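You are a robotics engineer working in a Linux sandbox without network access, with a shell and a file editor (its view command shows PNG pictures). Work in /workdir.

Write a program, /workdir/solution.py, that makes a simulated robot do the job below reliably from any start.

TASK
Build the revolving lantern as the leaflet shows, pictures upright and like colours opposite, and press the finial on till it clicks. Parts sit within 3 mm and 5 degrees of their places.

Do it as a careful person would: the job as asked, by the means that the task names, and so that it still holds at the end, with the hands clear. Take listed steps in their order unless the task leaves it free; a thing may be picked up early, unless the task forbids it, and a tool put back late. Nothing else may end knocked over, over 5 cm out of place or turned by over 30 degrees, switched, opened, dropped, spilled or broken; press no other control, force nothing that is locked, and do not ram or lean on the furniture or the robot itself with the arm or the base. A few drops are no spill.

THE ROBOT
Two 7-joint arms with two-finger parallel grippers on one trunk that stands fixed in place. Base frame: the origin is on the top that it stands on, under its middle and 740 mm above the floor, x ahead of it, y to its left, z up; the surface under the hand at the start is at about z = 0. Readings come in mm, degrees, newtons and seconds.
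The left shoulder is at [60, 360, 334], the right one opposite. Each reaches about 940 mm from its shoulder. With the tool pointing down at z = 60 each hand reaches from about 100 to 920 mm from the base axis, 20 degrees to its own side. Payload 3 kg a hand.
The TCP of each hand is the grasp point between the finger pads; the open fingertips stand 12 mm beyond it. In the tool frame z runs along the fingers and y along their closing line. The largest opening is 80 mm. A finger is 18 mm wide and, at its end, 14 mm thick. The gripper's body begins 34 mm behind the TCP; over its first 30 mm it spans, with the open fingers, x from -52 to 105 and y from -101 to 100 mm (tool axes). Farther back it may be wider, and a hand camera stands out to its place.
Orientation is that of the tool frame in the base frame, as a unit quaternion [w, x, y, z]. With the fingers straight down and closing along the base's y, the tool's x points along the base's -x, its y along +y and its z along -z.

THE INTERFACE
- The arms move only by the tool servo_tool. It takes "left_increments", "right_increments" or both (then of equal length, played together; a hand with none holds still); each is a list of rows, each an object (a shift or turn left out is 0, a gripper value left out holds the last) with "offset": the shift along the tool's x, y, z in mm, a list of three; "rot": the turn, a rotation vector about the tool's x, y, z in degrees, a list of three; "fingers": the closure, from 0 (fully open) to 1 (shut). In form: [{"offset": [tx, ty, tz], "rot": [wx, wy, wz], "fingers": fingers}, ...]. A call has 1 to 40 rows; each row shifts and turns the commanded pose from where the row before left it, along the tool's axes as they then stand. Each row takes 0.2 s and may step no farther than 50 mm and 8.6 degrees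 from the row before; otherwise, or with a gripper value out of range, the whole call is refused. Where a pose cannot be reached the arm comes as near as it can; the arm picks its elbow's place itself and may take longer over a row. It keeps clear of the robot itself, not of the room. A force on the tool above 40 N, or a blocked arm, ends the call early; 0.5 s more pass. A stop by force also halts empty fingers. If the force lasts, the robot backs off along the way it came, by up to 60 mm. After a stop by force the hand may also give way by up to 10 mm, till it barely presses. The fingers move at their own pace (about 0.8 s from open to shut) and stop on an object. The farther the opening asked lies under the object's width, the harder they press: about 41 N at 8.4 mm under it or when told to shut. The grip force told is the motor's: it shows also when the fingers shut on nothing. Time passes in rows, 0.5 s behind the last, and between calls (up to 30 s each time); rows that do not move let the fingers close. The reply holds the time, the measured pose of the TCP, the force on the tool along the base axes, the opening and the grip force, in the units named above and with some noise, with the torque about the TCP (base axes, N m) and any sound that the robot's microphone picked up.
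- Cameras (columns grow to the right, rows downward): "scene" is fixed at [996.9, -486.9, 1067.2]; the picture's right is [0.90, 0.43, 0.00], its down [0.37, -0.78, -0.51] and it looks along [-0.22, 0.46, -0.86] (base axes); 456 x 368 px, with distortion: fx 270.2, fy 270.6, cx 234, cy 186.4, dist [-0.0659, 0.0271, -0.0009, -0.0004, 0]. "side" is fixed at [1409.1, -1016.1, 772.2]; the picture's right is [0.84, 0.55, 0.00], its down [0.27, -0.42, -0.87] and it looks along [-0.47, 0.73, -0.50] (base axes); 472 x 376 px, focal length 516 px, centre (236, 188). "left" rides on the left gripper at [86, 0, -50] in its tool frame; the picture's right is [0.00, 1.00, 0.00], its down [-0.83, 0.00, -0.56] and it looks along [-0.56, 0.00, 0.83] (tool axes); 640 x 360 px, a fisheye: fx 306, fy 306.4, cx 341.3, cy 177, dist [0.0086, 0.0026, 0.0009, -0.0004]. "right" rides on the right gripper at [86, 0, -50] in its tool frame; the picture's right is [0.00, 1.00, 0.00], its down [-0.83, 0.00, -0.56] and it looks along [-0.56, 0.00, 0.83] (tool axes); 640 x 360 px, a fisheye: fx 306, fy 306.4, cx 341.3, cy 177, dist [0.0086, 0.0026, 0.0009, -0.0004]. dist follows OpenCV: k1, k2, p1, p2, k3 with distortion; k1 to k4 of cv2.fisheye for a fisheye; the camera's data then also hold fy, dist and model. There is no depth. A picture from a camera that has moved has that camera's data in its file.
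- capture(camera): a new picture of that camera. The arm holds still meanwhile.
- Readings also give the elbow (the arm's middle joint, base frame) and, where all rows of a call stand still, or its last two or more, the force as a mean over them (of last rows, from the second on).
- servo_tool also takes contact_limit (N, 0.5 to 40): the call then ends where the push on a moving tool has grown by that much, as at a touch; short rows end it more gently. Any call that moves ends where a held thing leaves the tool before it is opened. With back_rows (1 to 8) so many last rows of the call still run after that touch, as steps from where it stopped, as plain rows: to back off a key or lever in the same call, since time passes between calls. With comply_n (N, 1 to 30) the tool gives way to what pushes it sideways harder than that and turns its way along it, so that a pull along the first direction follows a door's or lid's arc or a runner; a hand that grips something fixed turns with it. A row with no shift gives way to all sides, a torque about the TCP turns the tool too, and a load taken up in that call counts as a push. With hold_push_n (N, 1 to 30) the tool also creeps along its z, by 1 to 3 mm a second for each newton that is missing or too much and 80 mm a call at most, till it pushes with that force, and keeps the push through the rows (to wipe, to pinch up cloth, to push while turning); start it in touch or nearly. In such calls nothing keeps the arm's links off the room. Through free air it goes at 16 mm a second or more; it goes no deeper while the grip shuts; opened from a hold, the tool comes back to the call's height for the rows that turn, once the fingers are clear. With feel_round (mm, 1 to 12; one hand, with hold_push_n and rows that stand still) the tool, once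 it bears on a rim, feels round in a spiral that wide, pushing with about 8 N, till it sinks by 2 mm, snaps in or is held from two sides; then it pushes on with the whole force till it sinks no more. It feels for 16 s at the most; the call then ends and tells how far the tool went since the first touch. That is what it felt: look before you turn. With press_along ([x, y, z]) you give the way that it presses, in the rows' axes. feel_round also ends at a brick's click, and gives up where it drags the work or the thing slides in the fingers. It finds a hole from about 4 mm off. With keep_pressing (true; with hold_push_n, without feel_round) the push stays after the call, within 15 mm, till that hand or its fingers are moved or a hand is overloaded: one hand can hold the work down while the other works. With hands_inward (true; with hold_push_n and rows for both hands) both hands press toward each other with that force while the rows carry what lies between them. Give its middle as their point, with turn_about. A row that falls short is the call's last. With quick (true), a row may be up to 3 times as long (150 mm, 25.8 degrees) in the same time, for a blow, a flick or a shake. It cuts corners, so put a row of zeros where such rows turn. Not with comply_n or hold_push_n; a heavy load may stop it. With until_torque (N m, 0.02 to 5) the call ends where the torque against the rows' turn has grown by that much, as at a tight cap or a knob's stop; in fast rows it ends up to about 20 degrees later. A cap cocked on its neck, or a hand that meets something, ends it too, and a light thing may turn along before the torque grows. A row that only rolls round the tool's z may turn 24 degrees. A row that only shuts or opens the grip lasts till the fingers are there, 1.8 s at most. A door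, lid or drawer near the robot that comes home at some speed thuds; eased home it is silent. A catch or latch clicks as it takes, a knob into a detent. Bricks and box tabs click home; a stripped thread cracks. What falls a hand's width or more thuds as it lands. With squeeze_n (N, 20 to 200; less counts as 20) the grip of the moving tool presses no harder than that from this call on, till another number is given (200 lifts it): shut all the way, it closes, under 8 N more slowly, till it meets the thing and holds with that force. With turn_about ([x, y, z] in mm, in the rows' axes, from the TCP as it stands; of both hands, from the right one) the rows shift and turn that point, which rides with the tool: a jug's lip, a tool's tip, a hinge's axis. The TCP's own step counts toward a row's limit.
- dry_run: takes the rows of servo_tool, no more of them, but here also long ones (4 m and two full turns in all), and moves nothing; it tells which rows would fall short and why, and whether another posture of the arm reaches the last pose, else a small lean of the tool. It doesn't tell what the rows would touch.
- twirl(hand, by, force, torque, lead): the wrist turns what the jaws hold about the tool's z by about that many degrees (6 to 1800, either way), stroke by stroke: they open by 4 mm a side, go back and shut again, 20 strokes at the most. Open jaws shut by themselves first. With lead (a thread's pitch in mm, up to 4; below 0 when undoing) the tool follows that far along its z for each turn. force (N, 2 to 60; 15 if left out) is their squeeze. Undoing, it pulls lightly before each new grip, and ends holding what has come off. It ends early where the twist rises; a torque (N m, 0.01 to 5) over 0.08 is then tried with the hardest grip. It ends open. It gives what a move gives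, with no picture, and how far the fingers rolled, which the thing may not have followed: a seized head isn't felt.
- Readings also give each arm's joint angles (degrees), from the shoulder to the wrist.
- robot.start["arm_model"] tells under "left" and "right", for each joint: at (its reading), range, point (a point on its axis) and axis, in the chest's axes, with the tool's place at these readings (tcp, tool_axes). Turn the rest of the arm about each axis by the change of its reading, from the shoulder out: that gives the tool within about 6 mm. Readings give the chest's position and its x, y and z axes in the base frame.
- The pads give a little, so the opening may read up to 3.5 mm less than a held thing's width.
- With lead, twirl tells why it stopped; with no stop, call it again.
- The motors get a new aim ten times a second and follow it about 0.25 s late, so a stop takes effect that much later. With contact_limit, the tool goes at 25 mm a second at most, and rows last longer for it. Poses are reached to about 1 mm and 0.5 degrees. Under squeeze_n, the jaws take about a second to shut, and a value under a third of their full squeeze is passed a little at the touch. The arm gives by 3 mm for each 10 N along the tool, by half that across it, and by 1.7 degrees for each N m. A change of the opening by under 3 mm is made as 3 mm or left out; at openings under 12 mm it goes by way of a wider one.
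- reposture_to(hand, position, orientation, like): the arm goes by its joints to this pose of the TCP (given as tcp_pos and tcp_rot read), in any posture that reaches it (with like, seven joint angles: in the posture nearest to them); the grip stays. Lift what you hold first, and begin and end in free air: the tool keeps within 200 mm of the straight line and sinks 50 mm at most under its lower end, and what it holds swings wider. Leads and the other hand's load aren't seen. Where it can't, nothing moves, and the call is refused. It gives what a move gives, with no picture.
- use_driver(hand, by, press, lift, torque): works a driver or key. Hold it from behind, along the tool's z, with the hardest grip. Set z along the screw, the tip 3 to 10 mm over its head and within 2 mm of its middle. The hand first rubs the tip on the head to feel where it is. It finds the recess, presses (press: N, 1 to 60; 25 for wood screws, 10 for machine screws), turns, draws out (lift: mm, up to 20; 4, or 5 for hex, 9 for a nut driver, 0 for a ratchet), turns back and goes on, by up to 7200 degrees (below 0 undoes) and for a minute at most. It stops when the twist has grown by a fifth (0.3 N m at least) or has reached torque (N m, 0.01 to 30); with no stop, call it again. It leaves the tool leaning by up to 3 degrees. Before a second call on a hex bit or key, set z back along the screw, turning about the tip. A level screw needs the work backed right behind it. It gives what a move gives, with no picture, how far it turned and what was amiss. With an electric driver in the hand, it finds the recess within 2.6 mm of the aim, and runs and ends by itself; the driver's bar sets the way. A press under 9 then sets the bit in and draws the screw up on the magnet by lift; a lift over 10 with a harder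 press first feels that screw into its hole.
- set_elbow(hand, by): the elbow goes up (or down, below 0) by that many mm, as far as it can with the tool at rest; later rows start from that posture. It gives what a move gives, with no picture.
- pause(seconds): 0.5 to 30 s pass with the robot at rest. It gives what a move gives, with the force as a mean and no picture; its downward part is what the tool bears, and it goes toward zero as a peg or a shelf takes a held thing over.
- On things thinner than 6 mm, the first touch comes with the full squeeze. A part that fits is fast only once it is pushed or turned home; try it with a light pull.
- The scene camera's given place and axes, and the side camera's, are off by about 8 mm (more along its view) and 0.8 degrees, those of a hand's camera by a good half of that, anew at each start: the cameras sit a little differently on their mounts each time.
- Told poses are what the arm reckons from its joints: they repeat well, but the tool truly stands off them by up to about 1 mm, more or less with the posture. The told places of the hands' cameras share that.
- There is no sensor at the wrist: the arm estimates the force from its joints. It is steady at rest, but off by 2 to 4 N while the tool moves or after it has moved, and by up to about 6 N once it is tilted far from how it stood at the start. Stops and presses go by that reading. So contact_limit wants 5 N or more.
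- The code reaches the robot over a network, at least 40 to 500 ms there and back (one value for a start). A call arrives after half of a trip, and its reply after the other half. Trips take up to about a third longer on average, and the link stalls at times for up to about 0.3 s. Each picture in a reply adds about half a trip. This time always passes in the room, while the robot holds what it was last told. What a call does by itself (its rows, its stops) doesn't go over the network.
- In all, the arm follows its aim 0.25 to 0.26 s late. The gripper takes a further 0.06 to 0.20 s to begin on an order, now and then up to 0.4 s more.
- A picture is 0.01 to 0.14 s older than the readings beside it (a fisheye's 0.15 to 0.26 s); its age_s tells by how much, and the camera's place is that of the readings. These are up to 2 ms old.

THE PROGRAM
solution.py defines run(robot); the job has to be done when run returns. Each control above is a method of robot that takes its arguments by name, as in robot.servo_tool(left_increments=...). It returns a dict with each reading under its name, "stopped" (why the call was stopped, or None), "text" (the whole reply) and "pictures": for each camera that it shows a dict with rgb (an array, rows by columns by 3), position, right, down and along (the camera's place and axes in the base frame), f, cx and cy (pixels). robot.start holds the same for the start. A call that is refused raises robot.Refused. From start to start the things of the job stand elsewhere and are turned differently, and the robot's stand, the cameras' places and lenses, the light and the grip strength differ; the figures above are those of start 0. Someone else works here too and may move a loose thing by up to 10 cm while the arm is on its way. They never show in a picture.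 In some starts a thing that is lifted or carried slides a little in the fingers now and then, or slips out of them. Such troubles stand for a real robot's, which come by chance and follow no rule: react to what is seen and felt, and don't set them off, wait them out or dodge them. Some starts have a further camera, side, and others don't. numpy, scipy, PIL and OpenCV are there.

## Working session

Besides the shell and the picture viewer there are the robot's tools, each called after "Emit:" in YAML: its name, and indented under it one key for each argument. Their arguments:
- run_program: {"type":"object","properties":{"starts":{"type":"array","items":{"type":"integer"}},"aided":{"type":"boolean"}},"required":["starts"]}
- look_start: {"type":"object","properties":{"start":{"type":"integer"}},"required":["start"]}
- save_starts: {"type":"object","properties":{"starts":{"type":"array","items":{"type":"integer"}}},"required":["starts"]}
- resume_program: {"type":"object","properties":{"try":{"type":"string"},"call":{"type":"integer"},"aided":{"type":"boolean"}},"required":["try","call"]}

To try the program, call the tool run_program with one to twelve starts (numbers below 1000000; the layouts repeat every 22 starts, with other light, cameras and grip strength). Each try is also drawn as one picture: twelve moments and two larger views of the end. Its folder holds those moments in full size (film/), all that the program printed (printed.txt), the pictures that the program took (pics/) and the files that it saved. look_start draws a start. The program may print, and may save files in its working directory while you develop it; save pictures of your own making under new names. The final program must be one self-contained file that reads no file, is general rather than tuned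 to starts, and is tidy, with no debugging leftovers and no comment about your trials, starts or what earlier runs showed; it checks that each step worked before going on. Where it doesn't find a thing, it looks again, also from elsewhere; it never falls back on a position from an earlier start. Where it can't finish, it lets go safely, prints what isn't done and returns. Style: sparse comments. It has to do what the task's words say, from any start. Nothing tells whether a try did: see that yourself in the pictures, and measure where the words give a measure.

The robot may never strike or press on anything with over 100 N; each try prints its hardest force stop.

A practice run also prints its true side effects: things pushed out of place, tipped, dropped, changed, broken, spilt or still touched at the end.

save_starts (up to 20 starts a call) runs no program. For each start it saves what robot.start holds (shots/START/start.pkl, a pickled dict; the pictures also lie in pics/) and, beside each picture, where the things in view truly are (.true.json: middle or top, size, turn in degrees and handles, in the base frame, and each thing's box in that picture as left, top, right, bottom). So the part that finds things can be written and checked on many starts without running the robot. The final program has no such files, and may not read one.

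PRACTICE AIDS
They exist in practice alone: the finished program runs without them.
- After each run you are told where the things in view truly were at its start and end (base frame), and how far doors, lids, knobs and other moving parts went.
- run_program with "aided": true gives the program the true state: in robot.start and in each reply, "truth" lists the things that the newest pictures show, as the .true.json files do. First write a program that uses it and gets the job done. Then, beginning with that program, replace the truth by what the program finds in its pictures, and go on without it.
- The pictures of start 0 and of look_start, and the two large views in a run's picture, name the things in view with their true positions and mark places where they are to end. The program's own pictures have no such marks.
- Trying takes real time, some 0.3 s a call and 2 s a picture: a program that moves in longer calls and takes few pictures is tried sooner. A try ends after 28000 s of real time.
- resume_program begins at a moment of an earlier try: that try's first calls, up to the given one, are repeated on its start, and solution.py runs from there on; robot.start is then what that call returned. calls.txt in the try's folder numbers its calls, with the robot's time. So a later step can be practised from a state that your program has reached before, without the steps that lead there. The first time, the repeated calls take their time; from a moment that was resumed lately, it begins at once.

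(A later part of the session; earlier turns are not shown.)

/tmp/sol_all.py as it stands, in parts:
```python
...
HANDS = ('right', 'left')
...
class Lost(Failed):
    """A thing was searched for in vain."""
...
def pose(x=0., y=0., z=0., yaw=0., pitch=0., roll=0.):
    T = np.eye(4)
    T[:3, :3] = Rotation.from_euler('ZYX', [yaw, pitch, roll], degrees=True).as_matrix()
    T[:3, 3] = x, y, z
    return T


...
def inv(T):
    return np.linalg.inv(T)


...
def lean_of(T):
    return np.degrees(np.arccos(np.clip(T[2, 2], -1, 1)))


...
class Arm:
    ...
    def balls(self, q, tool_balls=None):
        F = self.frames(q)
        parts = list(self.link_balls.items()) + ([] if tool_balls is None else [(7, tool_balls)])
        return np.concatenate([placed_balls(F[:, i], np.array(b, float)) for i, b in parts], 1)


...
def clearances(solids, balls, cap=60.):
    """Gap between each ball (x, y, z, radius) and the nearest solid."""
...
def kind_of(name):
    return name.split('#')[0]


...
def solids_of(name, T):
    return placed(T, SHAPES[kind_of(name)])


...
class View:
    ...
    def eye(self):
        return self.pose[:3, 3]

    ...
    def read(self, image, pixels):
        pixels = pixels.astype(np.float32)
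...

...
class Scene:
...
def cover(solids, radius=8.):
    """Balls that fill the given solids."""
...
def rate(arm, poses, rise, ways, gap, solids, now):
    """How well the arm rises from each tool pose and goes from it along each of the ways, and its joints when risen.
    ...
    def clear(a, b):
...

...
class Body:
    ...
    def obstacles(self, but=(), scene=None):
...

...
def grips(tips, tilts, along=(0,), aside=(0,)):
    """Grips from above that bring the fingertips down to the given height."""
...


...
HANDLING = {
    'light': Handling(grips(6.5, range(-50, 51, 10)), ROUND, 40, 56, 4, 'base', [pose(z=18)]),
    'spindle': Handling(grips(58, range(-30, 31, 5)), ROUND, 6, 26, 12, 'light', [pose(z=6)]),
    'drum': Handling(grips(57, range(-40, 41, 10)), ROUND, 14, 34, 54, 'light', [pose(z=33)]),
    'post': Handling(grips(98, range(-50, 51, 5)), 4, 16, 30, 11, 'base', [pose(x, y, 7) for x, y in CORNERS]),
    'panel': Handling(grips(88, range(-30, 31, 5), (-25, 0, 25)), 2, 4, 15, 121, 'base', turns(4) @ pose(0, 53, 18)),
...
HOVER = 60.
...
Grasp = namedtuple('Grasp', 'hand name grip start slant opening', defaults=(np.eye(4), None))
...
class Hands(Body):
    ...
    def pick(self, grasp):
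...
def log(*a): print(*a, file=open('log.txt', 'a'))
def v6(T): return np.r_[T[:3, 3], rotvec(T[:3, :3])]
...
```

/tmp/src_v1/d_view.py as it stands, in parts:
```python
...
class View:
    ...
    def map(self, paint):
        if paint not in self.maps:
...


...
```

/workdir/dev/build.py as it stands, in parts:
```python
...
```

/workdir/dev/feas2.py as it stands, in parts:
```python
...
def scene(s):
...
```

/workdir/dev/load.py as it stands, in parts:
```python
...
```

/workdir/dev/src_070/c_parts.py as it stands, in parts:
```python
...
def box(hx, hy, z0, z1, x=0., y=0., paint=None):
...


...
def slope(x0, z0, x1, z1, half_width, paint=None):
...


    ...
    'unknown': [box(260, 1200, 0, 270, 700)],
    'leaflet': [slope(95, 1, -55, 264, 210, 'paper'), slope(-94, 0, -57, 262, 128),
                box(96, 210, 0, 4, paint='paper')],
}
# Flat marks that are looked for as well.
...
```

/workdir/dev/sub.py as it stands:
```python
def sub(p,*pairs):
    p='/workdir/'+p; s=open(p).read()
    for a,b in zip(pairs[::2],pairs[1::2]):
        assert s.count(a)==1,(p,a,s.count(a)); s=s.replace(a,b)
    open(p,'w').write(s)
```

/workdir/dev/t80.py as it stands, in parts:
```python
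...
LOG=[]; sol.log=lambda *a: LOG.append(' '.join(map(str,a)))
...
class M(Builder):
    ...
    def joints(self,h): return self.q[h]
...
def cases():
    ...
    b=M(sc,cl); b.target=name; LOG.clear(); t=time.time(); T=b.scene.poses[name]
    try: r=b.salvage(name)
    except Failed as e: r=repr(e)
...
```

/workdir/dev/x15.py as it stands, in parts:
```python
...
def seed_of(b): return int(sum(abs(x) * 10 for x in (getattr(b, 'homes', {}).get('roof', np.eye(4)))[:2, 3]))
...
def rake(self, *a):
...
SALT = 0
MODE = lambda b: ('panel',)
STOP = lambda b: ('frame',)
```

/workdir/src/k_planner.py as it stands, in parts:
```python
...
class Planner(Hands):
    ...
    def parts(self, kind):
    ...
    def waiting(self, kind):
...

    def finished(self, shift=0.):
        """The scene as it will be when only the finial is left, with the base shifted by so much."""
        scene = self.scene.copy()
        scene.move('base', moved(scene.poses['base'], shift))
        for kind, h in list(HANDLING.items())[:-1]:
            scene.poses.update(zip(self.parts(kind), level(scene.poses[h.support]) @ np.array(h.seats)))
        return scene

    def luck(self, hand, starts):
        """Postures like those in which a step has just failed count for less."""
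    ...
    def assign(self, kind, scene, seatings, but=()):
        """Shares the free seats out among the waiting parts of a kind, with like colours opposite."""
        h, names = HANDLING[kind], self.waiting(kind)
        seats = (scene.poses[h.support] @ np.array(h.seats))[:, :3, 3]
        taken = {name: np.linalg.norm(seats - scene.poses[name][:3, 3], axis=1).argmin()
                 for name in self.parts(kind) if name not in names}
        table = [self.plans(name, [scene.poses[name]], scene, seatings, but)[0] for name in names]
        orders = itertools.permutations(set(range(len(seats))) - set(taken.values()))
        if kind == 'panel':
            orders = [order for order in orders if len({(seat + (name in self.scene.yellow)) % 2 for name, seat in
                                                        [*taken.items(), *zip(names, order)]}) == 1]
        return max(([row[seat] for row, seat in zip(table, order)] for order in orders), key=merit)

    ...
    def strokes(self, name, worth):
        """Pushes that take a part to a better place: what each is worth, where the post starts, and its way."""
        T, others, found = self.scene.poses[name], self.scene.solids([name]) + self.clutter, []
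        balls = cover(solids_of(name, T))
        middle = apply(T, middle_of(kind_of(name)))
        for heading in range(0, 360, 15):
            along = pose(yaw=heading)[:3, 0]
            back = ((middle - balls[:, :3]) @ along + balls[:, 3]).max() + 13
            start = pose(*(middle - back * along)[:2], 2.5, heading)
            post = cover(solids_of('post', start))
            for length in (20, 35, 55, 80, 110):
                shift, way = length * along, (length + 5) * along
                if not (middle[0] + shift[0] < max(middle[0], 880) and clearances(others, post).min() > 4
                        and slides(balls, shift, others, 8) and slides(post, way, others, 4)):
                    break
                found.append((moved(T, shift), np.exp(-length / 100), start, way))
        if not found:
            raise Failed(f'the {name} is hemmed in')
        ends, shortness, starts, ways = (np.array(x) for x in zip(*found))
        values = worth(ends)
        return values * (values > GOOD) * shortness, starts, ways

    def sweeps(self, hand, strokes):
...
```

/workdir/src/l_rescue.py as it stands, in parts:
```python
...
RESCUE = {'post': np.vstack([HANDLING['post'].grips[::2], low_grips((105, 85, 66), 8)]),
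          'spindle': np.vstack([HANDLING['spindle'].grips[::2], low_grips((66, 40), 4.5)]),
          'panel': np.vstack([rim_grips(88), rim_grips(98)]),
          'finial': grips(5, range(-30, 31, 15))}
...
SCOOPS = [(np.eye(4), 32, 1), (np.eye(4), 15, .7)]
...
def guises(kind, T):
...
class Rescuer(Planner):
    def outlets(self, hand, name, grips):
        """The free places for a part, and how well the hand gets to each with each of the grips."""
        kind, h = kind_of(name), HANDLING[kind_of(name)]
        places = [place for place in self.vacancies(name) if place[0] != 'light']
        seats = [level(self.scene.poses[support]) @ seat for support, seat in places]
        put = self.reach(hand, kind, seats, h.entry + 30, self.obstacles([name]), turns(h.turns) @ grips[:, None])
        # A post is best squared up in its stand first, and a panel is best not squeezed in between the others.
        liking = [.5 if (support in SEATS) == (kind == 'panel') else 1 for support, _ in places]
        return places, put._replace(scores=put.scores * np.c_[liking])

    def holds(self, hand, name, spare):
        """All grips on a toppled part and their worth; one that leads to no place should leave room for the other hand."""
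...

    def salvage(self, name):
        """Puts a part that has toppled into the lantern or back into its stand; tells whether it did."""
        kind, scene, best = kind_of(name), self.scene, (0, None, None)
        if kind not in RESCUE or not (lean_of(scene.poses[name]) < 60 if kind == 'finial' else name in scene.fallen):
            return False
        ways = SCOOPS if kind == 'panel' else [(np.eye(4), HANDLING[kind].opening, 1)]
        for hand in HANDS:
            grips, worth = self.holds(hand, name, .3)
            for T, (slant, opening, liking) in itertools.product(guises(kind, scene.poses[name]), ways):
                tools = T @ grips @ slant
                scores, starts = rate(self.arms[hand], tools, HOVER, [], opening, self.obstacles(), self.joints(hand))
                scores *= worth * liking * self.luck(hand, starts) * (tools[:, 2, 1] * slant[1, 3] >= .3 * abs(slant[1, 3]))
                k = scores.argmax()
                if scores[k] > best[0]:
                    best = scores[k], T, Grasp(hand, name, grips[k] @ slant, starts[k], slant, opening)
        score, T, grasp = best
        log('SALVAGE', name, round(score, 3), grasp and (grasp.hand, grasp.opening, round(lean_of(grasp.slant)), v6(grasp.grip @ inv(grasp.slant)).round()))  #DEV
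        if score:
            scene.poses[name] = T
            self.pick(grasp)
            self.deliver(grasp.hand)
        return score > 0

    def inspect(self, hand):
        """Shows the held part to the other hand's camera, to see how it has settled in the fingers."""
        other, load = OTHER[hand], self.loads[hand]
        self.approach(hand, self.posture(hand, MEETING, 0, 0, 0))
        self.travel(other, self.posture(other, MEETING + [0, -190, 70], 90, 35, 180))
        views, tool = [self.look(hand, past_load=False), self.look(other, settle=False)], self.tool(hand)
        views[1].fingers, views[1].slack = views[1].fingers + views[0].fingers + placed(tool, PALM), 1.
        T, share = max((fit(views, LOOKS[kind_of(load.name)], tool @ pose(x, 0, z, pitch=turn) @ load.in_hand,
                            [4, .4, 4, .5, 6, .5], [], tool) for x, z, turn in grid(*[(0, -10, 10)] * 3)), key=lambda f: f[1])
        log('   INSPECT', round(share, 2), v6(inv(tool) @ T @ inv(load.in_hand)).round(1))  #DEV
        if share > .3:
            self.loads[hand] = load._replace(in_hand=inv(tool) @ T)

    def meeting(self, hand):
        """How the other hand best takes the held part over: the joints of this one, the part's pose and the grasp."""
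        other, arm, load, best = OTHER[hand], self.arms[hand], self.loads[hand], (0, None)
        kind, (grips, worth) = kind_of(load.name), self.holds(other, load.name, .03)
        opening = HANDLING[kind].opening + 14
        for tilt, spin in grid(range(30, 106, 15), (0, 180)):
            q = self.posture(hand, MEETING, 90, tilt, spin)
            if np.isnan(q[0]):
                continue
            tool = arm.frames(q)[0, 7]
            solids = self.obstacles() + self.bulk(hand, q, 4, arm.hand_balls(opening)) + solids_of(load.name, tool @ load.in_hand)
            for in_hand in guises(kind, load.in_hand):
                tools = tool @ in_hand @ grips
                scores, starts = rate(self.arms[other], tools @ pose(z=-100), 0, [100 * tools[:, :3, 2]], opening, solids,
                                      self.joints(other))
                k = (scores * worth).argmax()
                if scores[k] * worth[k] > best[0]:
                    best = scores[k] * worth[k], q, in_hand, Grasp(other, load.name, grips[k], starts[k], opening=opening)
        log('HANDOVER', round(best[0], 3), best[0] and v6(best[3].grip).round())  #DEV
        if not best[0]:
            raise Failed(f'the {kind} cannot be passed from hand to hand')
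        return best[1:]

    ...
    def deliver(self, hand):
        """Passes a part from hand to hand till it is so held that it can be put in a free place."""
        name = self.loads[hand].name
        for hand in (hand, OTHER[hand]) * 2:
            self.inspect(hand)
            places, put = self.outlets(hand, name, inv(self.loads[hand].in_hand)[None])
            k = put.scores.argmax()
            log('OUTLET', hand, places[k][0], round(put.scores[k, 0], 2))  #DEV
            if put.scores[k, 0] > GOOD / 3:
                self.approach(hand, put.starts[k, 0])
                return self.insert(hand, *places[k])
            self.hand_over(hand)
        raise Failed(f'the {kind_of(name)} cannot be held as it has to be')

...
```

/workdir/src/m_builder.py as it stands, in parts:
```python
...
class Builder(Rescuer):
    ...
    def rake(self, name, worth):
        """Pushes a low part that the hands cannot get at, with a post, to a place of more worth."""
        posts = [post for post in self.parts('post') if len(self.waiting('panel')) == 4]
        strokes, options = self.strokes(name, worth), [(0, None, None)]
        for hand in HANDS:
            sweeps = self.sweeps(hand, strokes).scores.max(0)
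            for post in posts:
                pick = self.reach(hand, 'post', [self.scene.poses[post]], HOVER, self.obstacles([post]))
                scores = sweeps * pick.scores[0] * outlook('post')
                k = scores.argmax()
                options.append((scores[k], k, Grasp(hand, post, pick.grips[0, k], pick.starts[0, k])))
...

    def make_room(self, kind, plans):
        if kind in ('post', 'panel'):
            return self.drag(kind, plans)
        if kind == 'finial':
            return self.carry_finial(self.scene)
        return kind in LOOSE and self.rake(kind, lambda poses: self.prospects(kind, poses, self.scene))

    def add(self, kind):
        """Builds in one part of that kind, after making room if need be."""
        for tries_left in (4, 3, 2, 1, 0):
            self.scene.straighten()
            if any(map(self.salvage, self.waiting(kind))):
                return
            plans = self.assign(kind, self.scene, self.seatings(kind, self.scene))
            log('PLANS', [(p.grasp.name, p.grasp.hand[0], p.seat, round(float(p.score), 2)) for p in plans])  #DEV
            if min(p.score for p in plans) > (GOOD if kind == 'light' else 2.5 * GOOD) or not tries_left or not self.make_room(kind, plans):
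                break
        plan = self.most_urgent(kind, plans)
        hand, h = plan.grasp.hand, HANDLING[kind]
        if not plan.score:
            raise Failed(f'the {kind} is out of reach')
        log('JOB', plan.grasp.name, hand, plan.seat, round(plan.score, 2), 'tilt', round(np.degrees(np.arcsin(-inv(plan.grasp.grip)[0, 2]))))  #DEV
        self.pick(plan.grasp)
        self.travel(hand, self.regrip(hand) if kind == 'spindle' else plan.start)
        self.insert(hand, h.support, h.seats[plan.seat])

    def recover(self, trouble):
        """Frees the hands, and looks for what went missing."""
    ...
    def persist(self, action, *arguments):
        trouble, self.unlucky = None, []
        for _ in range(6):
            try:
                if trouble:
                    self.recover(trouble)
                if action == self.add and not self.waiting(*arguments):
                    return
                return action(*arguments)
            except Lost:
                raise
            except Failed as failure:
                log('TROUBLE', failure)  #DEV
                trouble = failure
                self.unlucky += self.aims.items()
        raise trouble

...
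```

```bash
cd /workdir/dev; python fv.py 073_start131 x1.25 v26 v28 v30 v32 v34 v36; grep -n -E "^  \[(64[6-9]|65[0-2]|67[0-9]|68[0-3]) " ../runs/073_start131/log.txt | cut -c1-150; ls /tmp/*.png | head -3; grep -n "def sheet" -A12 meas.py
```

```text
1260:  [646 1214.7] servo r  p[739.6 -53.8 174.3] F[-1.7 -5.3  1. ] M[ 0.33 -0.22 -0.08] g80.0  
1261:  [647 1216.6] servo r {'contact_limit': 8} p[748.9 -37.5 154.2] F[-1.4 -4.4  1.7] M[ 0.09 -0.06  0.02] g80.0  
1262:  [648 1218.3] servo r  p[748.9 -37.6 154.7] F[-1.1 -4.6  4.2] M[ 0.28 -0.07 -0.04] g5.0  
1263:  [649 1220.0] servo r  p[741.9 -53.2 172.3] F[-1.1 -3.3  0.6] M[ 0.08 -0.07  0.03] g2.5  
1264:  [650 1222.2] servo r  p[731.  -75.5 282.7] F[-0.8 -2.9  0.7] M[ 0.2  -0.04 -0.1 ] g2.4  
1266:  [651 1224.3] repos r  p[649.6   6.7 358. ] F[-0.5 -4.9  2.2] M[ 0.26 -0.13  0.07] g2.4  
1267:  [652 1226.3] repos r  p[564.2  27.7 417.4] F[-0.3 -1.7  0.7] M[ 0.22 -0.05  0.02] g2.4  
1337:  [670 1253.5] pause r  p[679.2  -7.2 268.8] F[-0.9 -5.5  3.1] M[ 0.16 -0.08  0.  ] g2.4  
1354:  [673 1256.9] servo r  p[680.   -7.7 262.9] F[-2.4 -4.7  3.9] M[ 0.07 -0.18 -0.14] g2.4  
1355:  [674 1265.6] servo r {'contact_limit': 7} p[680.3  -8.6 142.9] F[-0.3 -5.1  4.5] M[-0.05  0.05  0.11] g2.5  
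1356:  [675 1266.7] servo r {'contact_limit': 7} p[680.3  -7.9 138.7] F[ 0.2 -5.   8.3] M[-0.1   0.09  0.14] g2.5  
1357:  [676 1267.9] pause r  p[680.2  -7.9 138.7] F[ 0.1 -4.9  8.2] M[-0.1   0.09  0.11] g2.5  
1376:  [679 1271.0] servo r  p[680.3  -8.3 137.1] F[ 0.9 -5.9  4. ] M[0.01 0.03 0.06] g15.4  
1377:  [680 1272.6] servo r  p[680.4  -8.3 182.3] F[-2.5 -6.8  2.2] M[ 0.17 -0.25 -0.18] g15.4  
1378:  [681 1273.8] pause r  p[680.4  -8.2 182. ] F[-2.4 -6.7  2.5] M[ 0.16 -0.23 -0.17] g15.4  
/tmp/o.png
25:def sheet(ims,fn='/workdir/view/v.png',W=1900):
26-    rows=[[]];w=0
27-    for im in ims:
28-        if w+im.shape[1]>W and rows[-1]: rows.append([]);w=0
29-        rows[-1].append(im);w+=im.shape[1]
30-    Wm=max(sum(i.shape[1] for i in r) for r in rows); out=[]
31-    for r in rows:
32-        h=max(i.shape[0] for i in r); a=np.zeros((h,Wm,3),np.uint8);x=0
33-        for i in r: a[:i.shape[0],x:x+i.shape[1]]=i;x+=i.shape[1]
34-        out.append(a)
35-    cv2.imwrite(fn,np.vstack(out))
```

View /workdir/view/v.png

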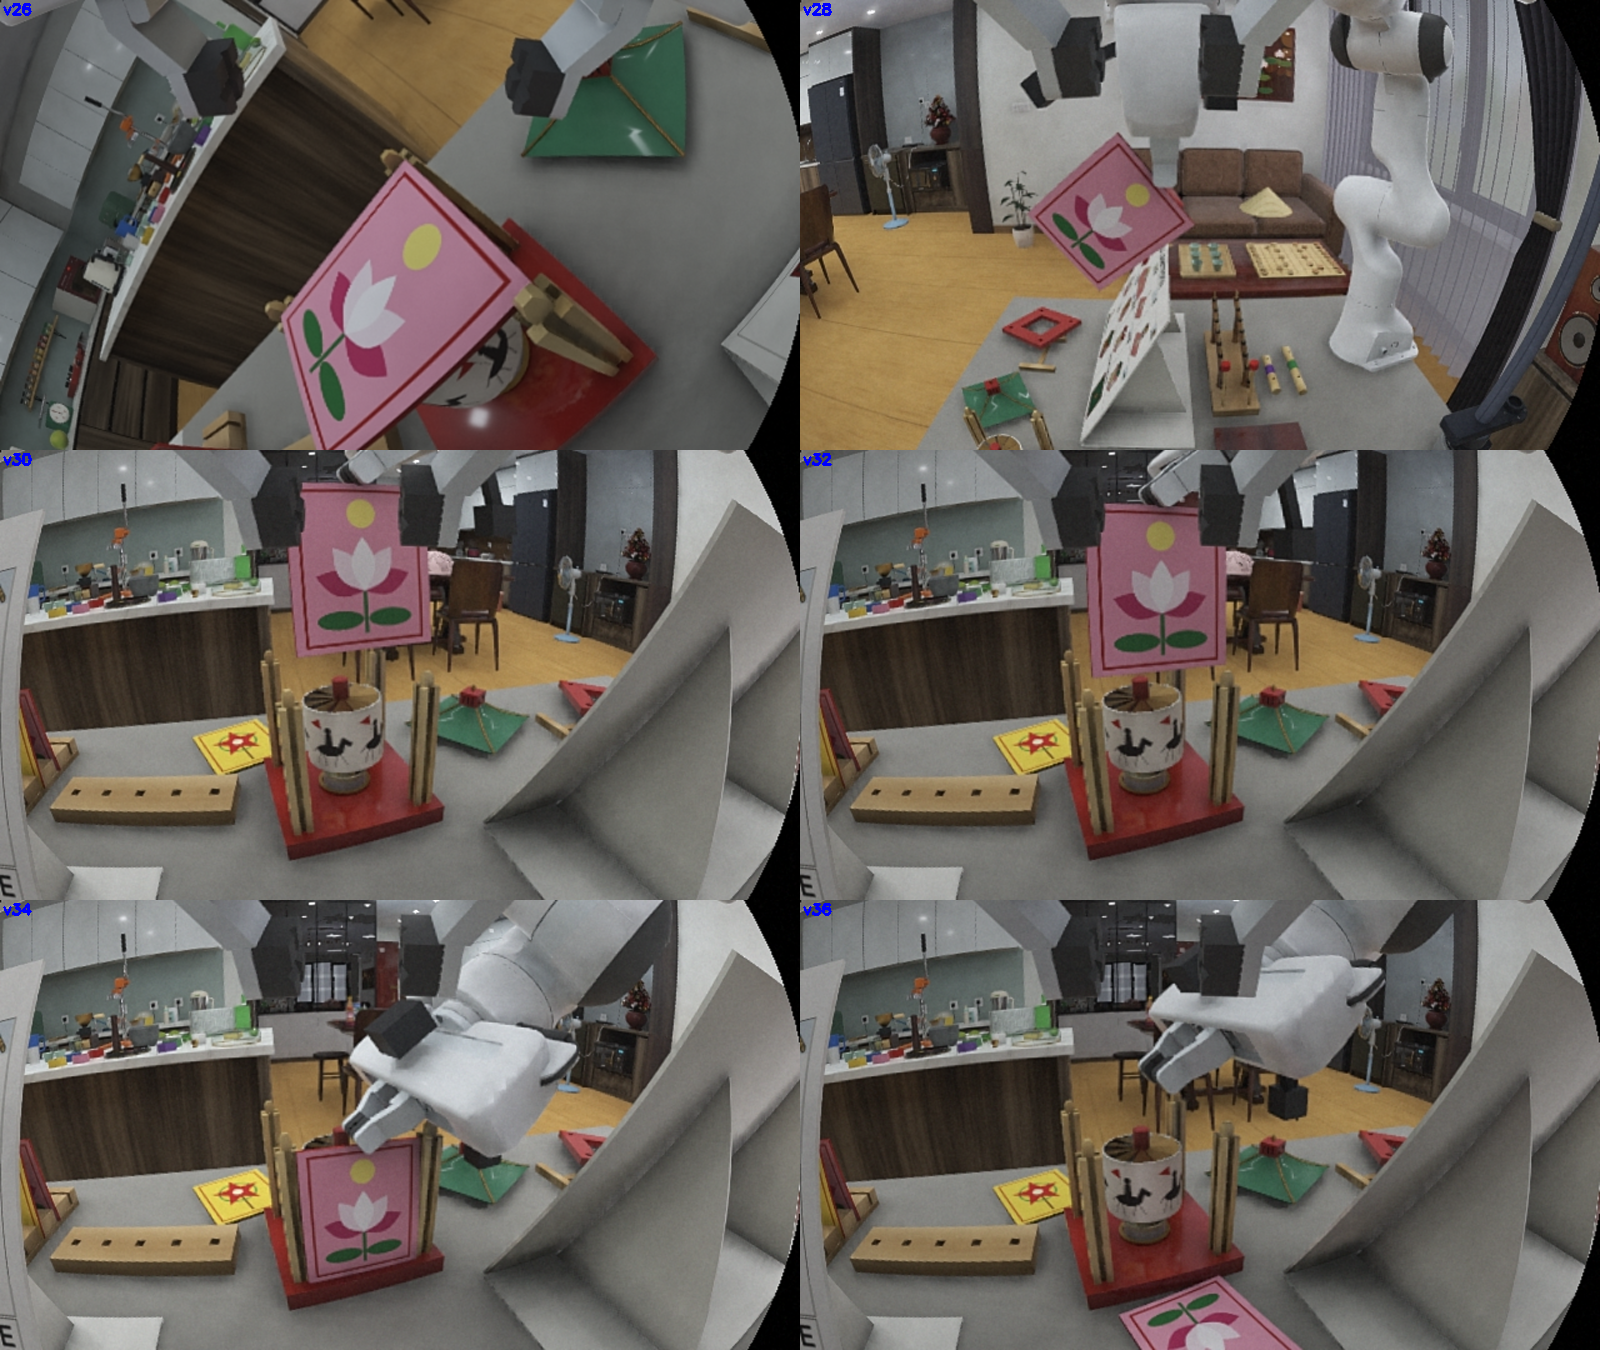

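```bash
cd /workdir/dev; cat > /tmp/e1.py <<'EOF'
from sub import sub
sub('src/c_parts.py',
"""    'leaflet': [slope(95, 1, -55, 264, 210, 'paper'), slope(-94, 0, -57, 262, 128),
                box(96, 210, 0, 4, paint='paper')],
""","""    'leaflet': [slope(95, 1, -55, 264, 210, 'paper'), box(96, 210, 0, 4, paint='paper')]
    + [box(80 - .357 * z, 3, z, z + 52, -14 - .214 * z, y) for z in range(0, 209, 52) for y in (-126, 126)],
""")
sub('src/l_rescue.py',
"""        return places, put._replace(scores=put.scores * np.c_[liking])
""","""        # A panel that is held by its very rim hangs askew.
        return places, put._replace(scores=put.scores * np.c_[liking] * (kind != 'panel' or grips[:, 2, 3] < 105))
""","[4, .4, 4, .5, 6, .5], [], tool)","[4, .5, 4, 3, 6, 3], [], tool)",
"HANDLING[kind].opening + 14","HANDLING[kind].opening + 20")
EOF
PYTHONPATH=. python /tmp/e1.py
export OMP_NUM_THREADS=1 OPENBLAS_NUM_THREADS=1; (timeout 550 python t80.py 0 > /tmp/a.txt 2>&1 &  sleep 2; timeout 550 python t80.py 1 > /tmp/b.txt 2>&1; wait); cat /tmp/a.txt /tmp/b.txt | sort -V | cut -c1-210; cat data.py feas2.py | head -70
```

```text
D1 post#2 [650. 136.  19.] z 78 True 1s SALVAGE post#2 0.337 ('right', 30, 0, ([ -8.,   0., 105.,  -0., 110.,  -0.])) | OUTLET right base 0.46 | IN
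D2 post#3 [643. 135.  21.] z 80 True 1s SALVAGE post#3 0.261 ('right', 30, 0, ([ -8.,   0., 105.,  -0., 110.,  -0.])) | OUTLET right base 0.46 | IN
D3 post#3 [657. 175.  23.] z 80 False 0s SALVAGE post#3 0 None
D4 post#1 [652. 245.  11.] z 90 False 0s SALVAGE post#1 0 None
D5 post#2 [788. 130.  70.] z 1 True 1s SALVAGE post#2 0.887 ('left', 30, 0, ([  0.,   0., 111.,   0., 170.,  -0.])) | OUTLET left post stand 0.97 | IN
D6 post#2 [632. -53.  85.] z 1 True 1s SALVAGE post#2 0.851 ('left', 30, 0, ([  0.,   0., 112.,   0., 160.,  -0.])) | OUTLET left post stand 0.91 | IN
D7 post#1 [740. 163.  73.] z 1 False 0s 
D8 post#0 [526.  14.  30.] z 85 True 4s SALVAGE post#0 0.095 ('left', 30, 0, ([ -8.,   0.,  66.,  -0., 120.,  -0.])) | OUTLET left post stand 0.0 | HANDOVER 0.939 [   0.    0.  113. -163.   -0.   76.] | OUTLET 
D9 post#3 [670. -76.  10.] z 89 True 4s SALVAGE post#3 0.09 ('right', 30, 0, ([ -8.,   0.,  85., 147.,   0., 103.])) | OUTLET right post stand 0.0 | HANDOVER 0.915 [   0.    0.  111. -179.   -0.   16.] | OUTLET
D10 post#1 [679. 276.   8.] z 88 False 0s SALVAGE post#1 0 None
D11 post#0 [640. 216.  16.] z 85 False 0s SALVAGE post#0 0 None
D17 spindle [646. 165.   6.] z 90 False 0s SALVAGE spindle 0 None
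D21 spindle [630. 148.   9.] z 88 True 5s SALVAGE spindle 0.074 ('right', 26, 0, ([-10.,   3.,  40.,  10.,  80., -12.])) | OUTLET right post stand 0.0 | HANDOVER 0.848 [   0.    0.   73.   76. -132.   20.] | OU
D22 spindle [694. 184.   6.] z 78 False 0s SALVAGE spindle 0 None
D23 spindle [555. 205.   4.] z 85 False 0s SALVAGE spindle 0 None
P0 panel#3 [794.  97.  20.] n 1 True 3s SALVAGE panel#3 0.034 ('left', 80, 60, ([ 30.,  -0.,  -4.,  -0., -45.,  -0.])) | OUTLET left panel stand 0.0 | HANDOVER 0.932 [  0.   0. 102.   0. 165.  -0.] | OUTLET rig
P1 panel#2 [766.  69.  65.] n 50 True 4s SALVAGE panel#2 0.1 ('right', 32, 0, ([-52.,   0.,  55.,  -0., 135.,  -0.])) | OUTLET right panel stand 0.0 | HANDOVER 0.927 [   0.    0.  102. -178.   -0.   23.] | OUTL
P2 panel#1 [837. 131.  18.] n 14 True 2s SALVAGE panel#1 0.021 ('left', 80, 60, ([-30.,   0.,  -4.,  69.,   0., 166.])) | OUTLET left panel stand 0.0 | HANDOVER 0.932 [   0.    0.  102. -178.   -0.   23.] | OUT
P3 panel#0 [846. 335.  18.] n 15 False 0s SALVAGE panel#0 0 None
P4 panel#2 [766. 121.  16.] n 18 True 5s SALVAGE panel#2 0.019 ('left', 80, 60, ([-30.,   0.,  -1.,  -0.,  -0., 180.])) | OUTLET left panel stand 0.0 | HANDOVER 0.906 [  0.   0. 100. 180.   0.   0.] | OUTLET ri
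P5 panel#2 [657. -54.  51.] n 75 True 1s SALVAGE panel#2 0.889 ('right', 32, 0, ([  30.,   -0.,  100.,   -0., -180.,   -0.])) | OUTLET right base 0.97 | IN
P6 panel#1 [657.   3.   5.] n 1 False 0s SALVAGE panel#1 0 None
P7 panel#3 [ 510. -182.   11.] n 11 False 1s SALVAGE panel#3 0 None
P8 panel#0 [865. 120.   0.] n 1 False 0s SALVAGE panel#0 0 None
P9 panel#0 [764. 112.  21.] n 2 True 6s SALVAGE panel#0 0.022 ('left', 80, 60, ([-51.,   0.,  54., 110.,   0., 143.])) | OUTLET left panel stand 0.0 | HANDOVER 0.939 [   0.    0.  102. -178.   -0.   23.] | OUTL
P10 panel#1 [827. 216.  13.] n 10 True 2s SALVAGE panel#1 0.024 ('left', 80, 60, ([ 52.,  -0.,  24.,  -0., -45.,  -0.])) | OUTLET left panel stand 0.0 | HANDOVER 0.939 [  0.   0. 102.   0. 165.  -0.] | OUTLET r
P11 panel#3 [722.  68.  42.] n 47 False 0s SALVAGE panel#3 0 None
P12 panel#2 [628. 103.   5.] n 2 False 0s SALVAGE panel#2 0 None
P13 panel#3 [749. 298.  68.] n 85 True 0s SALVAGE panel#3 0.896 ('left', 32, 0, ([  30.,   -0.,  100.,   -0., -180.,   -0.])) | OUTLET left base 0.94 | IN
P14 panel#1 [ 518. -146.    2.] n 2 False 0s SALVAGE panel#1 0 None
import glob,os,pickle,numpy as np
from sol import *
def rundir(s): return [d for d in sorted(glob.glob(f'/workdir/runs/0[01][069]_start{s}')) if os.path.exists(d+'/log.pkl')][-1]
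CAM=np.eye(4); CAM[:3,3]=86,0,-50
def survey(s,run=None):
    run=run or rundir(s); L=pickle.load(open(run+'/log.pkl','rb')); V=[]
    for tag,h,r in L:
        if not h: continue
        p=r['pictures'][h]
        a=np.radians(34.25); C=CAM.copy(); C[:3,:3]=np.array([[0,1,0],[-np.cos(a),0,-np.sin(a)],[-np.sin(a),0,np.cos(a)]]).T
        v=View(p,h,np.eye(4),80); v=View(p,h,v.told@inv(C),80); V.append(v)
    fn=run+'/M2.pkl'
    if os.path.exists(fn): M=pickle.load(open(fn,'rb'))
    else: M=calibrate(V); pickle.dump(M,open(fn,'wb'))
    g=np.array([128.]*3)
    for v in V: v.pose=v.told@M[v.hand]; g=v.balance(g)
    return V
import build,time,sys
if "sol" not in sys.modules: build.load()
from data import *
ARM={h:Arm(h,[0,0,334]) for h in HANDS}
def scene(s):
    S=Scene(); S.poses,S.carriers=pickle.load(open(rundir(s)+'/scene.pkl','rb'))
    y=max(S.poses[f'leaflet#{i}'][1,3] for i in (0,1)); S.poses['leaflet#2']=pose(551,y+490)
    return S
def low(t): return 12*np.cos(np.radians(t))+9*np.sin(np.radians(t))
def which(S,balls):
    best=(99,)
    for k in list(S.poses)+['table']:
        d=clearances([TABLE] if k=='table' else solids_of(kind_of(k),S.poses[k]),balls)
        if d.min()<best[0]: best=(round(float(d.min())),k[:9],int(d.argmin()))
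    return best
def best(S,name,h,TT,info):
    A=ARM[h]; sw=np.arange(-80,81,10.); so=S.solids()+[TABLE]
    T=np.repeat(TT,len(sw),0); q=A.solve(T,np.tile(sw,len(TT))); ok=np.flatnonzero(~np.isnan(q[:,0]))
    if not len(ok): return -99,''
    b=A.balls(q[ok],A.body_balls); c=clearances(so,b,30).min(1); k=c.argmax()
    return c[k],f'{h[0]}{info[ok[k]//len(sw)]} sw{sw[ok[k]%len(sw)]:.0f} e{-np.degrees(q[ok[k],3]):.0f} {which(S,b[k])}'
if __name__=='__main__':
  for A in ARM.values(): A.high[3]=np.radians(-35)
  for s in range(22):
    S=scene(s)
    for name in ['light','drum','spindle','post#0','post#1','post#2','post#3','panel#0','panel#1','panel#2','panel#3','frame','roof','finial']:
        P=S.poses[name]; k=kind_of(name); P0=pose(*P[:3,3],yaw_of(P))
        if k=='finial': P0=pose(*apply(P,[0,0,9.5])[:2])
        hs={'light':range(0,360,10),'drum':range(0,360,10),'spindle':range(0,360,10),'finial':range(0,360,10),'panel':(0,180)}.get(k,range(0,360,90))
        pt=lambda t:{'light':(-3,0,low(t)+8),'drum':(-3,0,low(t)+60),'finial':(-3,0,low(t)+3),'spindle':(0,0,78),'post':(0,0,116),'panel':(0,0,107),'frame':(0,52.5,low(t)),'roof':(0,0,40+low(t))}[k]
        C=[(a,t,sp) for a in hs for t in (range(-45,46,5) if k=='frame' else range(0,51,5)) for sp in (0,180)]
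        TT=np.array([P0@pose(yaw=a)@tool_pose(pt(t),0,t,sp) for a,t,sp in C])
        r=[best(S,name,h,TT,C) for h in HANDS]
        if max(r)[0]<8: print(s,name,P[:2,3].round(),'|',r[0][1],'|',r[1][1],flush=True)
        del S.poses[name]
```

```bash
cd /workdir/dev; cat > /tmp/e1.py <<'EOF'
from sub import sub
s=open('/workdir/src/l_rescue.py').read()
a=s.index('    def salvage(self, name):'); b=s.index('    def inspect')
s=s[:a]+'''    def toppled(self, name):
        return lean_of(self.scene.poses[name]) < 60 if name == 'finial' else name in self.scene.fallen and kind_of(name) in RESCUE

    def rescues(self, name, poses, solids):
        """For a toppled part at each of the poses: the best grasp, with its score and the pose that it refers to."""
        kind, best = kind_of(name), [(0, None, None)] * len(poses)
        ways = SCOOPS if kind == 'panel' else [(np.eye(4), HANDLING[kind].opening, 1)]
        for hand in HANDS:
            grips, worth = self.holds(hand, name, .3)
            for Ts, (slant, opening, liking) in itertools.product(guises(kind, np.array(poses)), ways):
                tools = (Ts[:, None] @ grips @ slant).reshape(-1, 4, 4)
                scores, starts = rate(self.arms[hand], tools, HOVER, [], opening, solids, self.joints(hand))
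                scores *= liking * self.luck(hand, starts) * (tools[:, 2, 1] * slant[1, 3] >= .3 * abs(slant[1, 3]))
                for i, row in enumerate(scores.reshape(len(Ts), -1) * worth):
                    k = row.argmax()
                    if row[k] > best[i][0]:
                        best[i] = row[k], Ts[i], Grasp(hand, name, grips[k] @ slant, starts[i * len(row) + k], slant, opening)
        return best

    def salvage(self, name):
        """Puts a part that has toppled into the lantern or back into its stand; tells whether it could."""
        score, T, grasp = self.rescues(name, [self.scene.poses[name]], self.obstacles())[0]
        log('SALVAGE', name, round(score, 3), grasp and (grasp.hand, grasp.opening, round(lean_of(grasp.slant)), v6(grasp.grip @ inv(grasp.slant)).round()))  #DEV
        if score:
            self.scene.poses[name] = T
            self.pick(grasp)
            self.deliver(grasp.hand)
        return score > 0

'''+s[b:]
open('/workdir/src/l_rescue.py','w').write(s)
sub('src/m_builder.py',
"            if any(map(self.salvage, self.waiting(kind))):\n","            if any(map(self.salvage, filter(self.toppled, self.waiting(kind)))):\n",
"if len(self.waiting('panel')) == 4]","if len(self.waiting('panel')) == 4 and not self.toppled(post)]")
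sub('src/k_planner.py',
"""        for heading in range(0, 360, 15):
            along = pose(yaw=heading)[:3, 0]
            back = ((middle - balls[:, :3]) @ along + balls[:, 3]).max() + 13
            start = pose(*(middle - back * along)[:2], 2.5, heading)
            post = cover(solids_of('post', start))
            for length in (20, 35, 55, 80, 110):
""","""        for heading in range(0, 360, 15):
            along, across = pose(yaw=heading)[:3, :2].T
            ahead = balls[np.abs((middle - balls[:, :3]) @ across) < balls[:, 3] + 10]
            back = ((middle - ahead[:, :3]) @ along + ahead[:, 3]).max() + 13
            start = pose(*(middle - back * along)[:2], 2.5, heading)
            # It may stand on a leaflet's foot.
            start[2, 3] += 4.5 * (clearances(others, cover(solids_of('post', start))).min() < 4)
            post = cover(solids_of('post', start))
            for length in (20, 35, 55, 80, 110, 150):
""","clearances(others, post).min() > 4\n","clearances(others, post).min() > 2.5\n")
EOF
PYTHONPATH=. python /tmp/e1.py
cat > t83.py <<'EOF'
from t80 import *
for tag,name,sc,cl in cases():
    if tag not in sys.argv: continue
    b=M(sc,cl); b.target=name; LOG.clear(); t=time.time()
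    worth=lambda poses: 4*np.array([r[0] for r in b.rescues(name,poses,b.obstacles([name]))])
    try: st=b.strokes(name,worth)
    except Failed as e: print(tag,e); continue
    out=[]
    for hand in HANDS:
        s=b.sweeps(hand,st).scores.max(1); i=s.argmax(); out.append(f'{hand} {s[i]:.3f} {st[2][i].round()} z{st[1][i][2,3]} n{(s>0).sum()}')
    print(tag,name,len(st[0]),(st[0]>0).sum(),out,f'{time.time()-t:.0f}s',flush=True)
EOF
export OMP_NUM_THREADS=1 OPENBLAS_NUM_THREADS=1; (timeout 550 python t83.py D3 D4 D10 D11 P3 P7 > /tmp/a.txt 2>&1 &  sleep 2; timeout 550 python t83.py D17 D22 D23 P11 > /tmp/b.txt 2>&1; wait); cat /tmp/a.txt /tmp/b.txt
```

```text
P3 panel#0 3 0 ['right 0.000 [25.  0.  0.] z7.0 n0', 'left 0.000 [25.  0.  0.] z7.0 n0'] 1s
P7 panel#3 13 0 ['right 0.000 [-12.  22.   0.] z2.5 n0', 'left 0.000 [-12.  22.   0.] z2.5 n0'] 2s
D3 the post#3 is hemmed in
D4 the post#1 is hemmed in
D10 post#1 10 1 ['right 0.000 [ 0. 25.  0.] z2.5 n0', 'left 0.676 [ -0. -85.   0.] z2.5 n1'] 1s
D11 post#0 14 12 ['right 0.024 [  6. -24.   0.] z7.0 n3', 'left 1.254 [-10. -39.   0.] z7.0 n9'] 1s
P11 the panel#3 is hemmed in
D17 spindle 27 5 ['right 0.073 [60.  0.  0.] z7.0 n1', 'left 0.053 [60.  0.  0.] z7.0 n3'] 1s
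D22 spindle 7 1 ['right 0.000 [ 0. 25.  0.] z2.5 n0', 'left 0.083 [-22. -82.   0.] z2.5 n1'] 1s
D23 spindle 46 17 ['right 0.000 [25.  0.  0.] z2.5 n0', 'left 0.000 [25.  0.  0.] z2.5 n0'] 3s
```

```bash
cd /workdir/dev; cat > /tmp/e1.py <<'EOF'
from sub import sub
sub('src/l_rescue.py',
"""    def toppled(self, name):
        return lean_of(self.scene.poses[name]) < 60 if name == 'finial' else name in self.scene.fallen and kind_of(name) in RESCUE

""","",
"""        name = self.loads[hand].name
        if name in self.scene.fallen and kind_of(name) in RESCUE:
""","""        if self.loads[hand].name in self.scene.fallen and kind_of(self.loads[hand].name) in RESCUE:
""")
sub('src/k_planner.py',
"""    def finished(self, shift=0.):""",'''    def toppled(self, name):
        """Whether a part needs other grips than its usual ones; those of the finial are for when it lies."""
        if name == 'finial':
            return lean_of(self.scene.poses[name]) < 60
        return name in self.scene.fallen and kind_of(name) in ('spindle', 'post', 'panel')

    def finished(self, shift=0.):''',
"""        h, names = HANDLING[kind], self.waiting(kind)
        seats""","""        h, names = HANDLING[kind], [name for name in self.waiting(kind) if not self.toppled(name)]
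        seats""",
"for name in self.parts(kind) if name not in names}","for name in self.parts(kind) if name not in self.waiting(kind)}")
sub('src/m_builder.py',
"""            if any(map(self.salvage, filter(self.toppled, self.waiting(kind)))):
                return
""","""            toppled = list(filter(self.toppled, self.waiting(kind)))
            if any(map(self.salvage, toppled)):
                return
            if toppled == self.waiting(kind):
                if not (tries_left and self.dislodge(toppled[0])):
                    raise Lost(f'the {kind} lies where it cannot be taken')
                continue
""",
"    def make_room(self, kind, plans):",'''    def dislodge(self, name):
        """Pushes a toppled part to where it can be taken."""
        return self.rake(name, lambda poses: 5 * np.array([r[0] for r in self.rescues(name, poses, self.obstacles([name]))]))

    def make_room(self, kind, plans):''',
"for _ in range(6):\n            try:","for _ in range(8):\n            try:")
sub('dev/x15.py',"MODE = lambda b: ('panel',)\nSTOP = lambda b: ('frame',)\n","""MODE = lambda b: ('panel',)
STOP = lambda b: ('frame',)
_persist = Builder.persist
def persist(self, *a):
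    try: return _persist(self, *a)
    except Missing as e:
        self.recover(e); return _persist(self, *a)
Builder.persist = persist
""")
EOF
PYTHONPATH=. python /tmp/e1.py; cat > x16.py <<'EOF'
MODE = lambda b: ('panel',) if seed_of(b) % 2 else ('post',)
STOP = lambda b: ('frame',) if seed_of(b) % 2 else ('panel',)
EOF
export OMP_NUM_THREADS=1 OPENBLAS_NUM_THREADS=1; sed -i "s/try: r=b.salvage(name)/try: r=b.toppled(name) and b.salvage(name)/" t80.py; python t80.py D8 P0; timeout 550 bash mk.sh 0 1 2 3 4 5 6 7 8 9 10 11 | cut -c1-330
```

```text
P0 panel#3 [794.  97.  20.] n 1 True 3s SALVAGE panel#3 0.034 ('left', 80, 60, ([ 30.,  -0.,  -4.,  -0., -45.,  -0.])) | OUTLET left panel stand 0.0 | HANDOVER 0.932 [  0.   0. 102.   0. 165.  -0.] | OUTLET right base 0.95 | IN
D8 post#0 [526.  14.  30.] z 85 True 4s SALVAGE post#0 0.095 ('left', 30, 0, ([ -8.,   0.,  66.,  -0., 120.,  -0.])) | OUTLET left post stand 0.0 | HANDOVER 0.939 [   0.    0.  113. -163.   -0.   76.] | OUTLET right post stand 0.95 | IN
0 ok (7, 'NOTE deep [ 0.  0.') 69s <RAKE finial 0.05> <STROKE 0.15 [-57.96 -15.53 0. ]> w.4 F.92/.95 lil30:.56 w.37 F.93/.95 spl-15:.79 w.43 F.93/.95 drl0:.96 w.86 F.93/.95 pol0:.85 [m25/6] w.26 pol10:.89 [m25/4] [m25/4] w.41 pol0:.95 [m25/5] [m25/4] w.63 pol-5:.95 w.55 F.93/.95 <DRAG panel stand panel#1 left [24. 4. 0.] 0.052 0
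1 ok (7, 'NOTE deep [ 0.  0.') 83s F.96/.92 lir10:.89 w.56 F.96/.93 spl-15:.81 w.42 F.98/.96 drl20:.9 w.91 F.97/.95 pol35:.57 w.66 pol20:.66 w.47 pol-10:.86 [m25/4] w.55 pol-5:.91 w.55 F.95/.95 <DRAG base post#3 left [-34. 22. 0.] 0.226 0.004 0.99> F.95/.0 <cr[180.> <cl[180.> <DRAG base post#1 right [-34. 22. 0.] 0.253 0.004 0.9
2 ok (14, 'ROUTE left 25 1') 45s F.92/.37 <cr[180.> lir-30:.55 w.33 F.97/.95 spr30:.75 w.4 F.98/.93 drl30:.5 w.88 F.96/.95 <DRAG post stand post#0 right [ 38. -13. -0.] 0.238 0.0 0.75> por35:.66 w.38 pol5:.85 [m25/4] w.37 pol5:.9 [m25/4] w.65 pol-20:.77 w.51 F.94/.89 pal20:.79 w.42 pal15:.86 [m25/4] w.73 pal0:.86 [m25/4] w.45 pa
3 ok (14, 'ROUTE right 25 3') 53s F.8/.54 <cl[> [m25/4] lir10:.89 w.46 F.99/.94 spr25:.84 w.32 F.99/.93 drl-10:.58 w.84 F.92/.9 <DRAG post stand post#0 left [36. 2. 0.] 0.508 0.0 0.9> pol5:.96 [m25/4] w.32 pol5:.97 w.33 pol5:.95 [m25/4] w.49 pol0:.98 w.54 F.95/.94 <DRAG panel stand panel#2 left [-40. 0. -0.] 0.311 0.001 0.97> pa
4 ok (13, 'ROUTE left 25 5') 50s F.95/.8 lir20:.71 w.51 F.98/.8 spr30:.83 w.31 F.98/.8 drl40:.72 w.93 F.97/.81 pol15:.87 w.53 pol0:.77 [m25/5] [m25/4] w.47 pol5:.76 [m25/4] w.3 pol-5:.89 w.72 F.96/.82 <DRAG panel stand panel#1 left [24. 3. 0.] 0.089 0.0 0.95> <DRAG base post#3 left [18. -3. 0.] 0.317 0.113 0.97> F.94/.71 pal15:.
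5 ok (14, 'ROUTE left 25 2') 31s <RAKE finial 0.11> <STROKE 0.14 [-38.64 -10.35 0. ]> w.41 F.6/.0 <cr[150.> <cl[30.> lil-20:.52 w.66 F.94/.94 spr30:.83 w.4 F.98/.98 drl-10:.66 w.73 F.94/.94 por30:.82 w.37 pol-5:.9 [m25/4] w.54 pol5:.85 w.36 pol5:.85 w.66 F.93/.93 pal25:.71 w.45 pal20:.73 w.75 pal0:.91 w.46 pal0:.91 w.24 F.96/.96
6 ok (6, 'NOTE deep [ 0.  0.') 26s F.74/.0 <cl[165.> lil-40:.21 w.57 F.86/.0 <cr[150.> <cl[165.> spl-15:.78 w.4 F.89/.92 drl0:.86 w.62 F.96/.92 pol15:.79 [m25/6] w.55 pol20:.78 w.67 pol-25:.58 [m25/5] w.26 pol5:.89 w.59 F.99/.89 pal5:.66 w.41 pal10:.74 w.44 pal5:.88 w.55 pal0:.92 w.5 F.93/.84 frr0:.91 w.43 F.88/.88 ror0:.96 [m25
7 ok (10, 'ROUTE left 25 4') 38s F.69/.44 <cr[15.> <cl[0.> <RAKE light 0.04> <STROKE 0.12 [-42.43 42.43 0. ]> [m25/5] w.16 lil-20:.38 [m25/4] w.62 F.97/.97 spr30:.84 w.29 F.98/.98 drr40:.58 w.79 F.98/.98 <DRAG post stand post#0 right [36. -1. 0.] 0.234 0.0 0.2> pol5:.84 [m25/5] w.48 por30:.81 w.74 por45:.72 w.56 pol5:.92 w.34 F.
8 ok (6, 'NOTE deep [ 0.  0.') 46s F.79/.3 <cr[210.> <cl[> lil0:.91 w.67 F.97/.97 spl-20:.77 w.45 F.97/.97 drl20:.89 w.66 F.96/.96 <DRAG post stand post#0 left [ 15. -37. 0.] 0.181 0.0 0.37> pol10:.89 [m25/4] w.48 pol-10:.74 w.66 pol-25:.64 w.66 pol5:.82 w.27 F.97/.97 <DRAG panel stand panel#2 left [-40. -2. 0.] 0.052 0.0 0.96> 
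9 ok (15, 'ROUTE left 25 3') 62s <RAKE finial 0.12> <STROKE 0.22 [-38.64 -10.35 0. ]> w.49 F.93/.93 <RAKE light 0.10> <STROKE 0.17 [-57.5 99.59 0. ]> [m25/4] w.51 lil30:.7 w.57 F.93/.93 spr30:.83 w.38 F.96/.96 drl40:.62 w.93 F.93/.93 <DRAG post stand post#0 left [36. 6. 0.] 0.336 0.0 0.86> pol10:.8 [m12/3] w.6 pol-10:.91 [m25/4]
10 ok (11, 'ROUTE left 25 2') 52s <RAKE finial 0.17> <STROKE 0.22 [-24.15 -6.47 0. ]> w.4 F.73/.75 lil0:.63 w.35 F.72/.74 spr25:.84 w.36 F.74/.76 drl10:.87 w.89 F.72/.74 <DRAG post stand post#3 left [36. -4. 0.] 0.6 0.0 0.69> pol5:.92 w.54 pol0:.93 [m25/4] w.51 pol5:.95 w.29 pol5:.96 [m25/4] w.7 F.71/.73 <DRAG panel stand panel#
11 ok (6, 'NOTE deep [ 0.  0.') 57s F.85/.66 <RAKE light 0.21> <STROKE 0.28 -6.47 -24.15 0. ]> w.41 lil-30:.39 [m25/4] w.6 F.85/.66 spl-15:.82 w.33 F.85/.66 drl-20:.7 w.45 F.86/.66 pol0:.97 [m12/3] w.44 pol10:.89 w.66 pol-5:.95 w.4 pol0:.97 w.45 F.84/.69 <DRAG panel stand panel#1 left [ 8. -0. -0.] 0.444 0.14 0.95> pal-15:.62 [m
```

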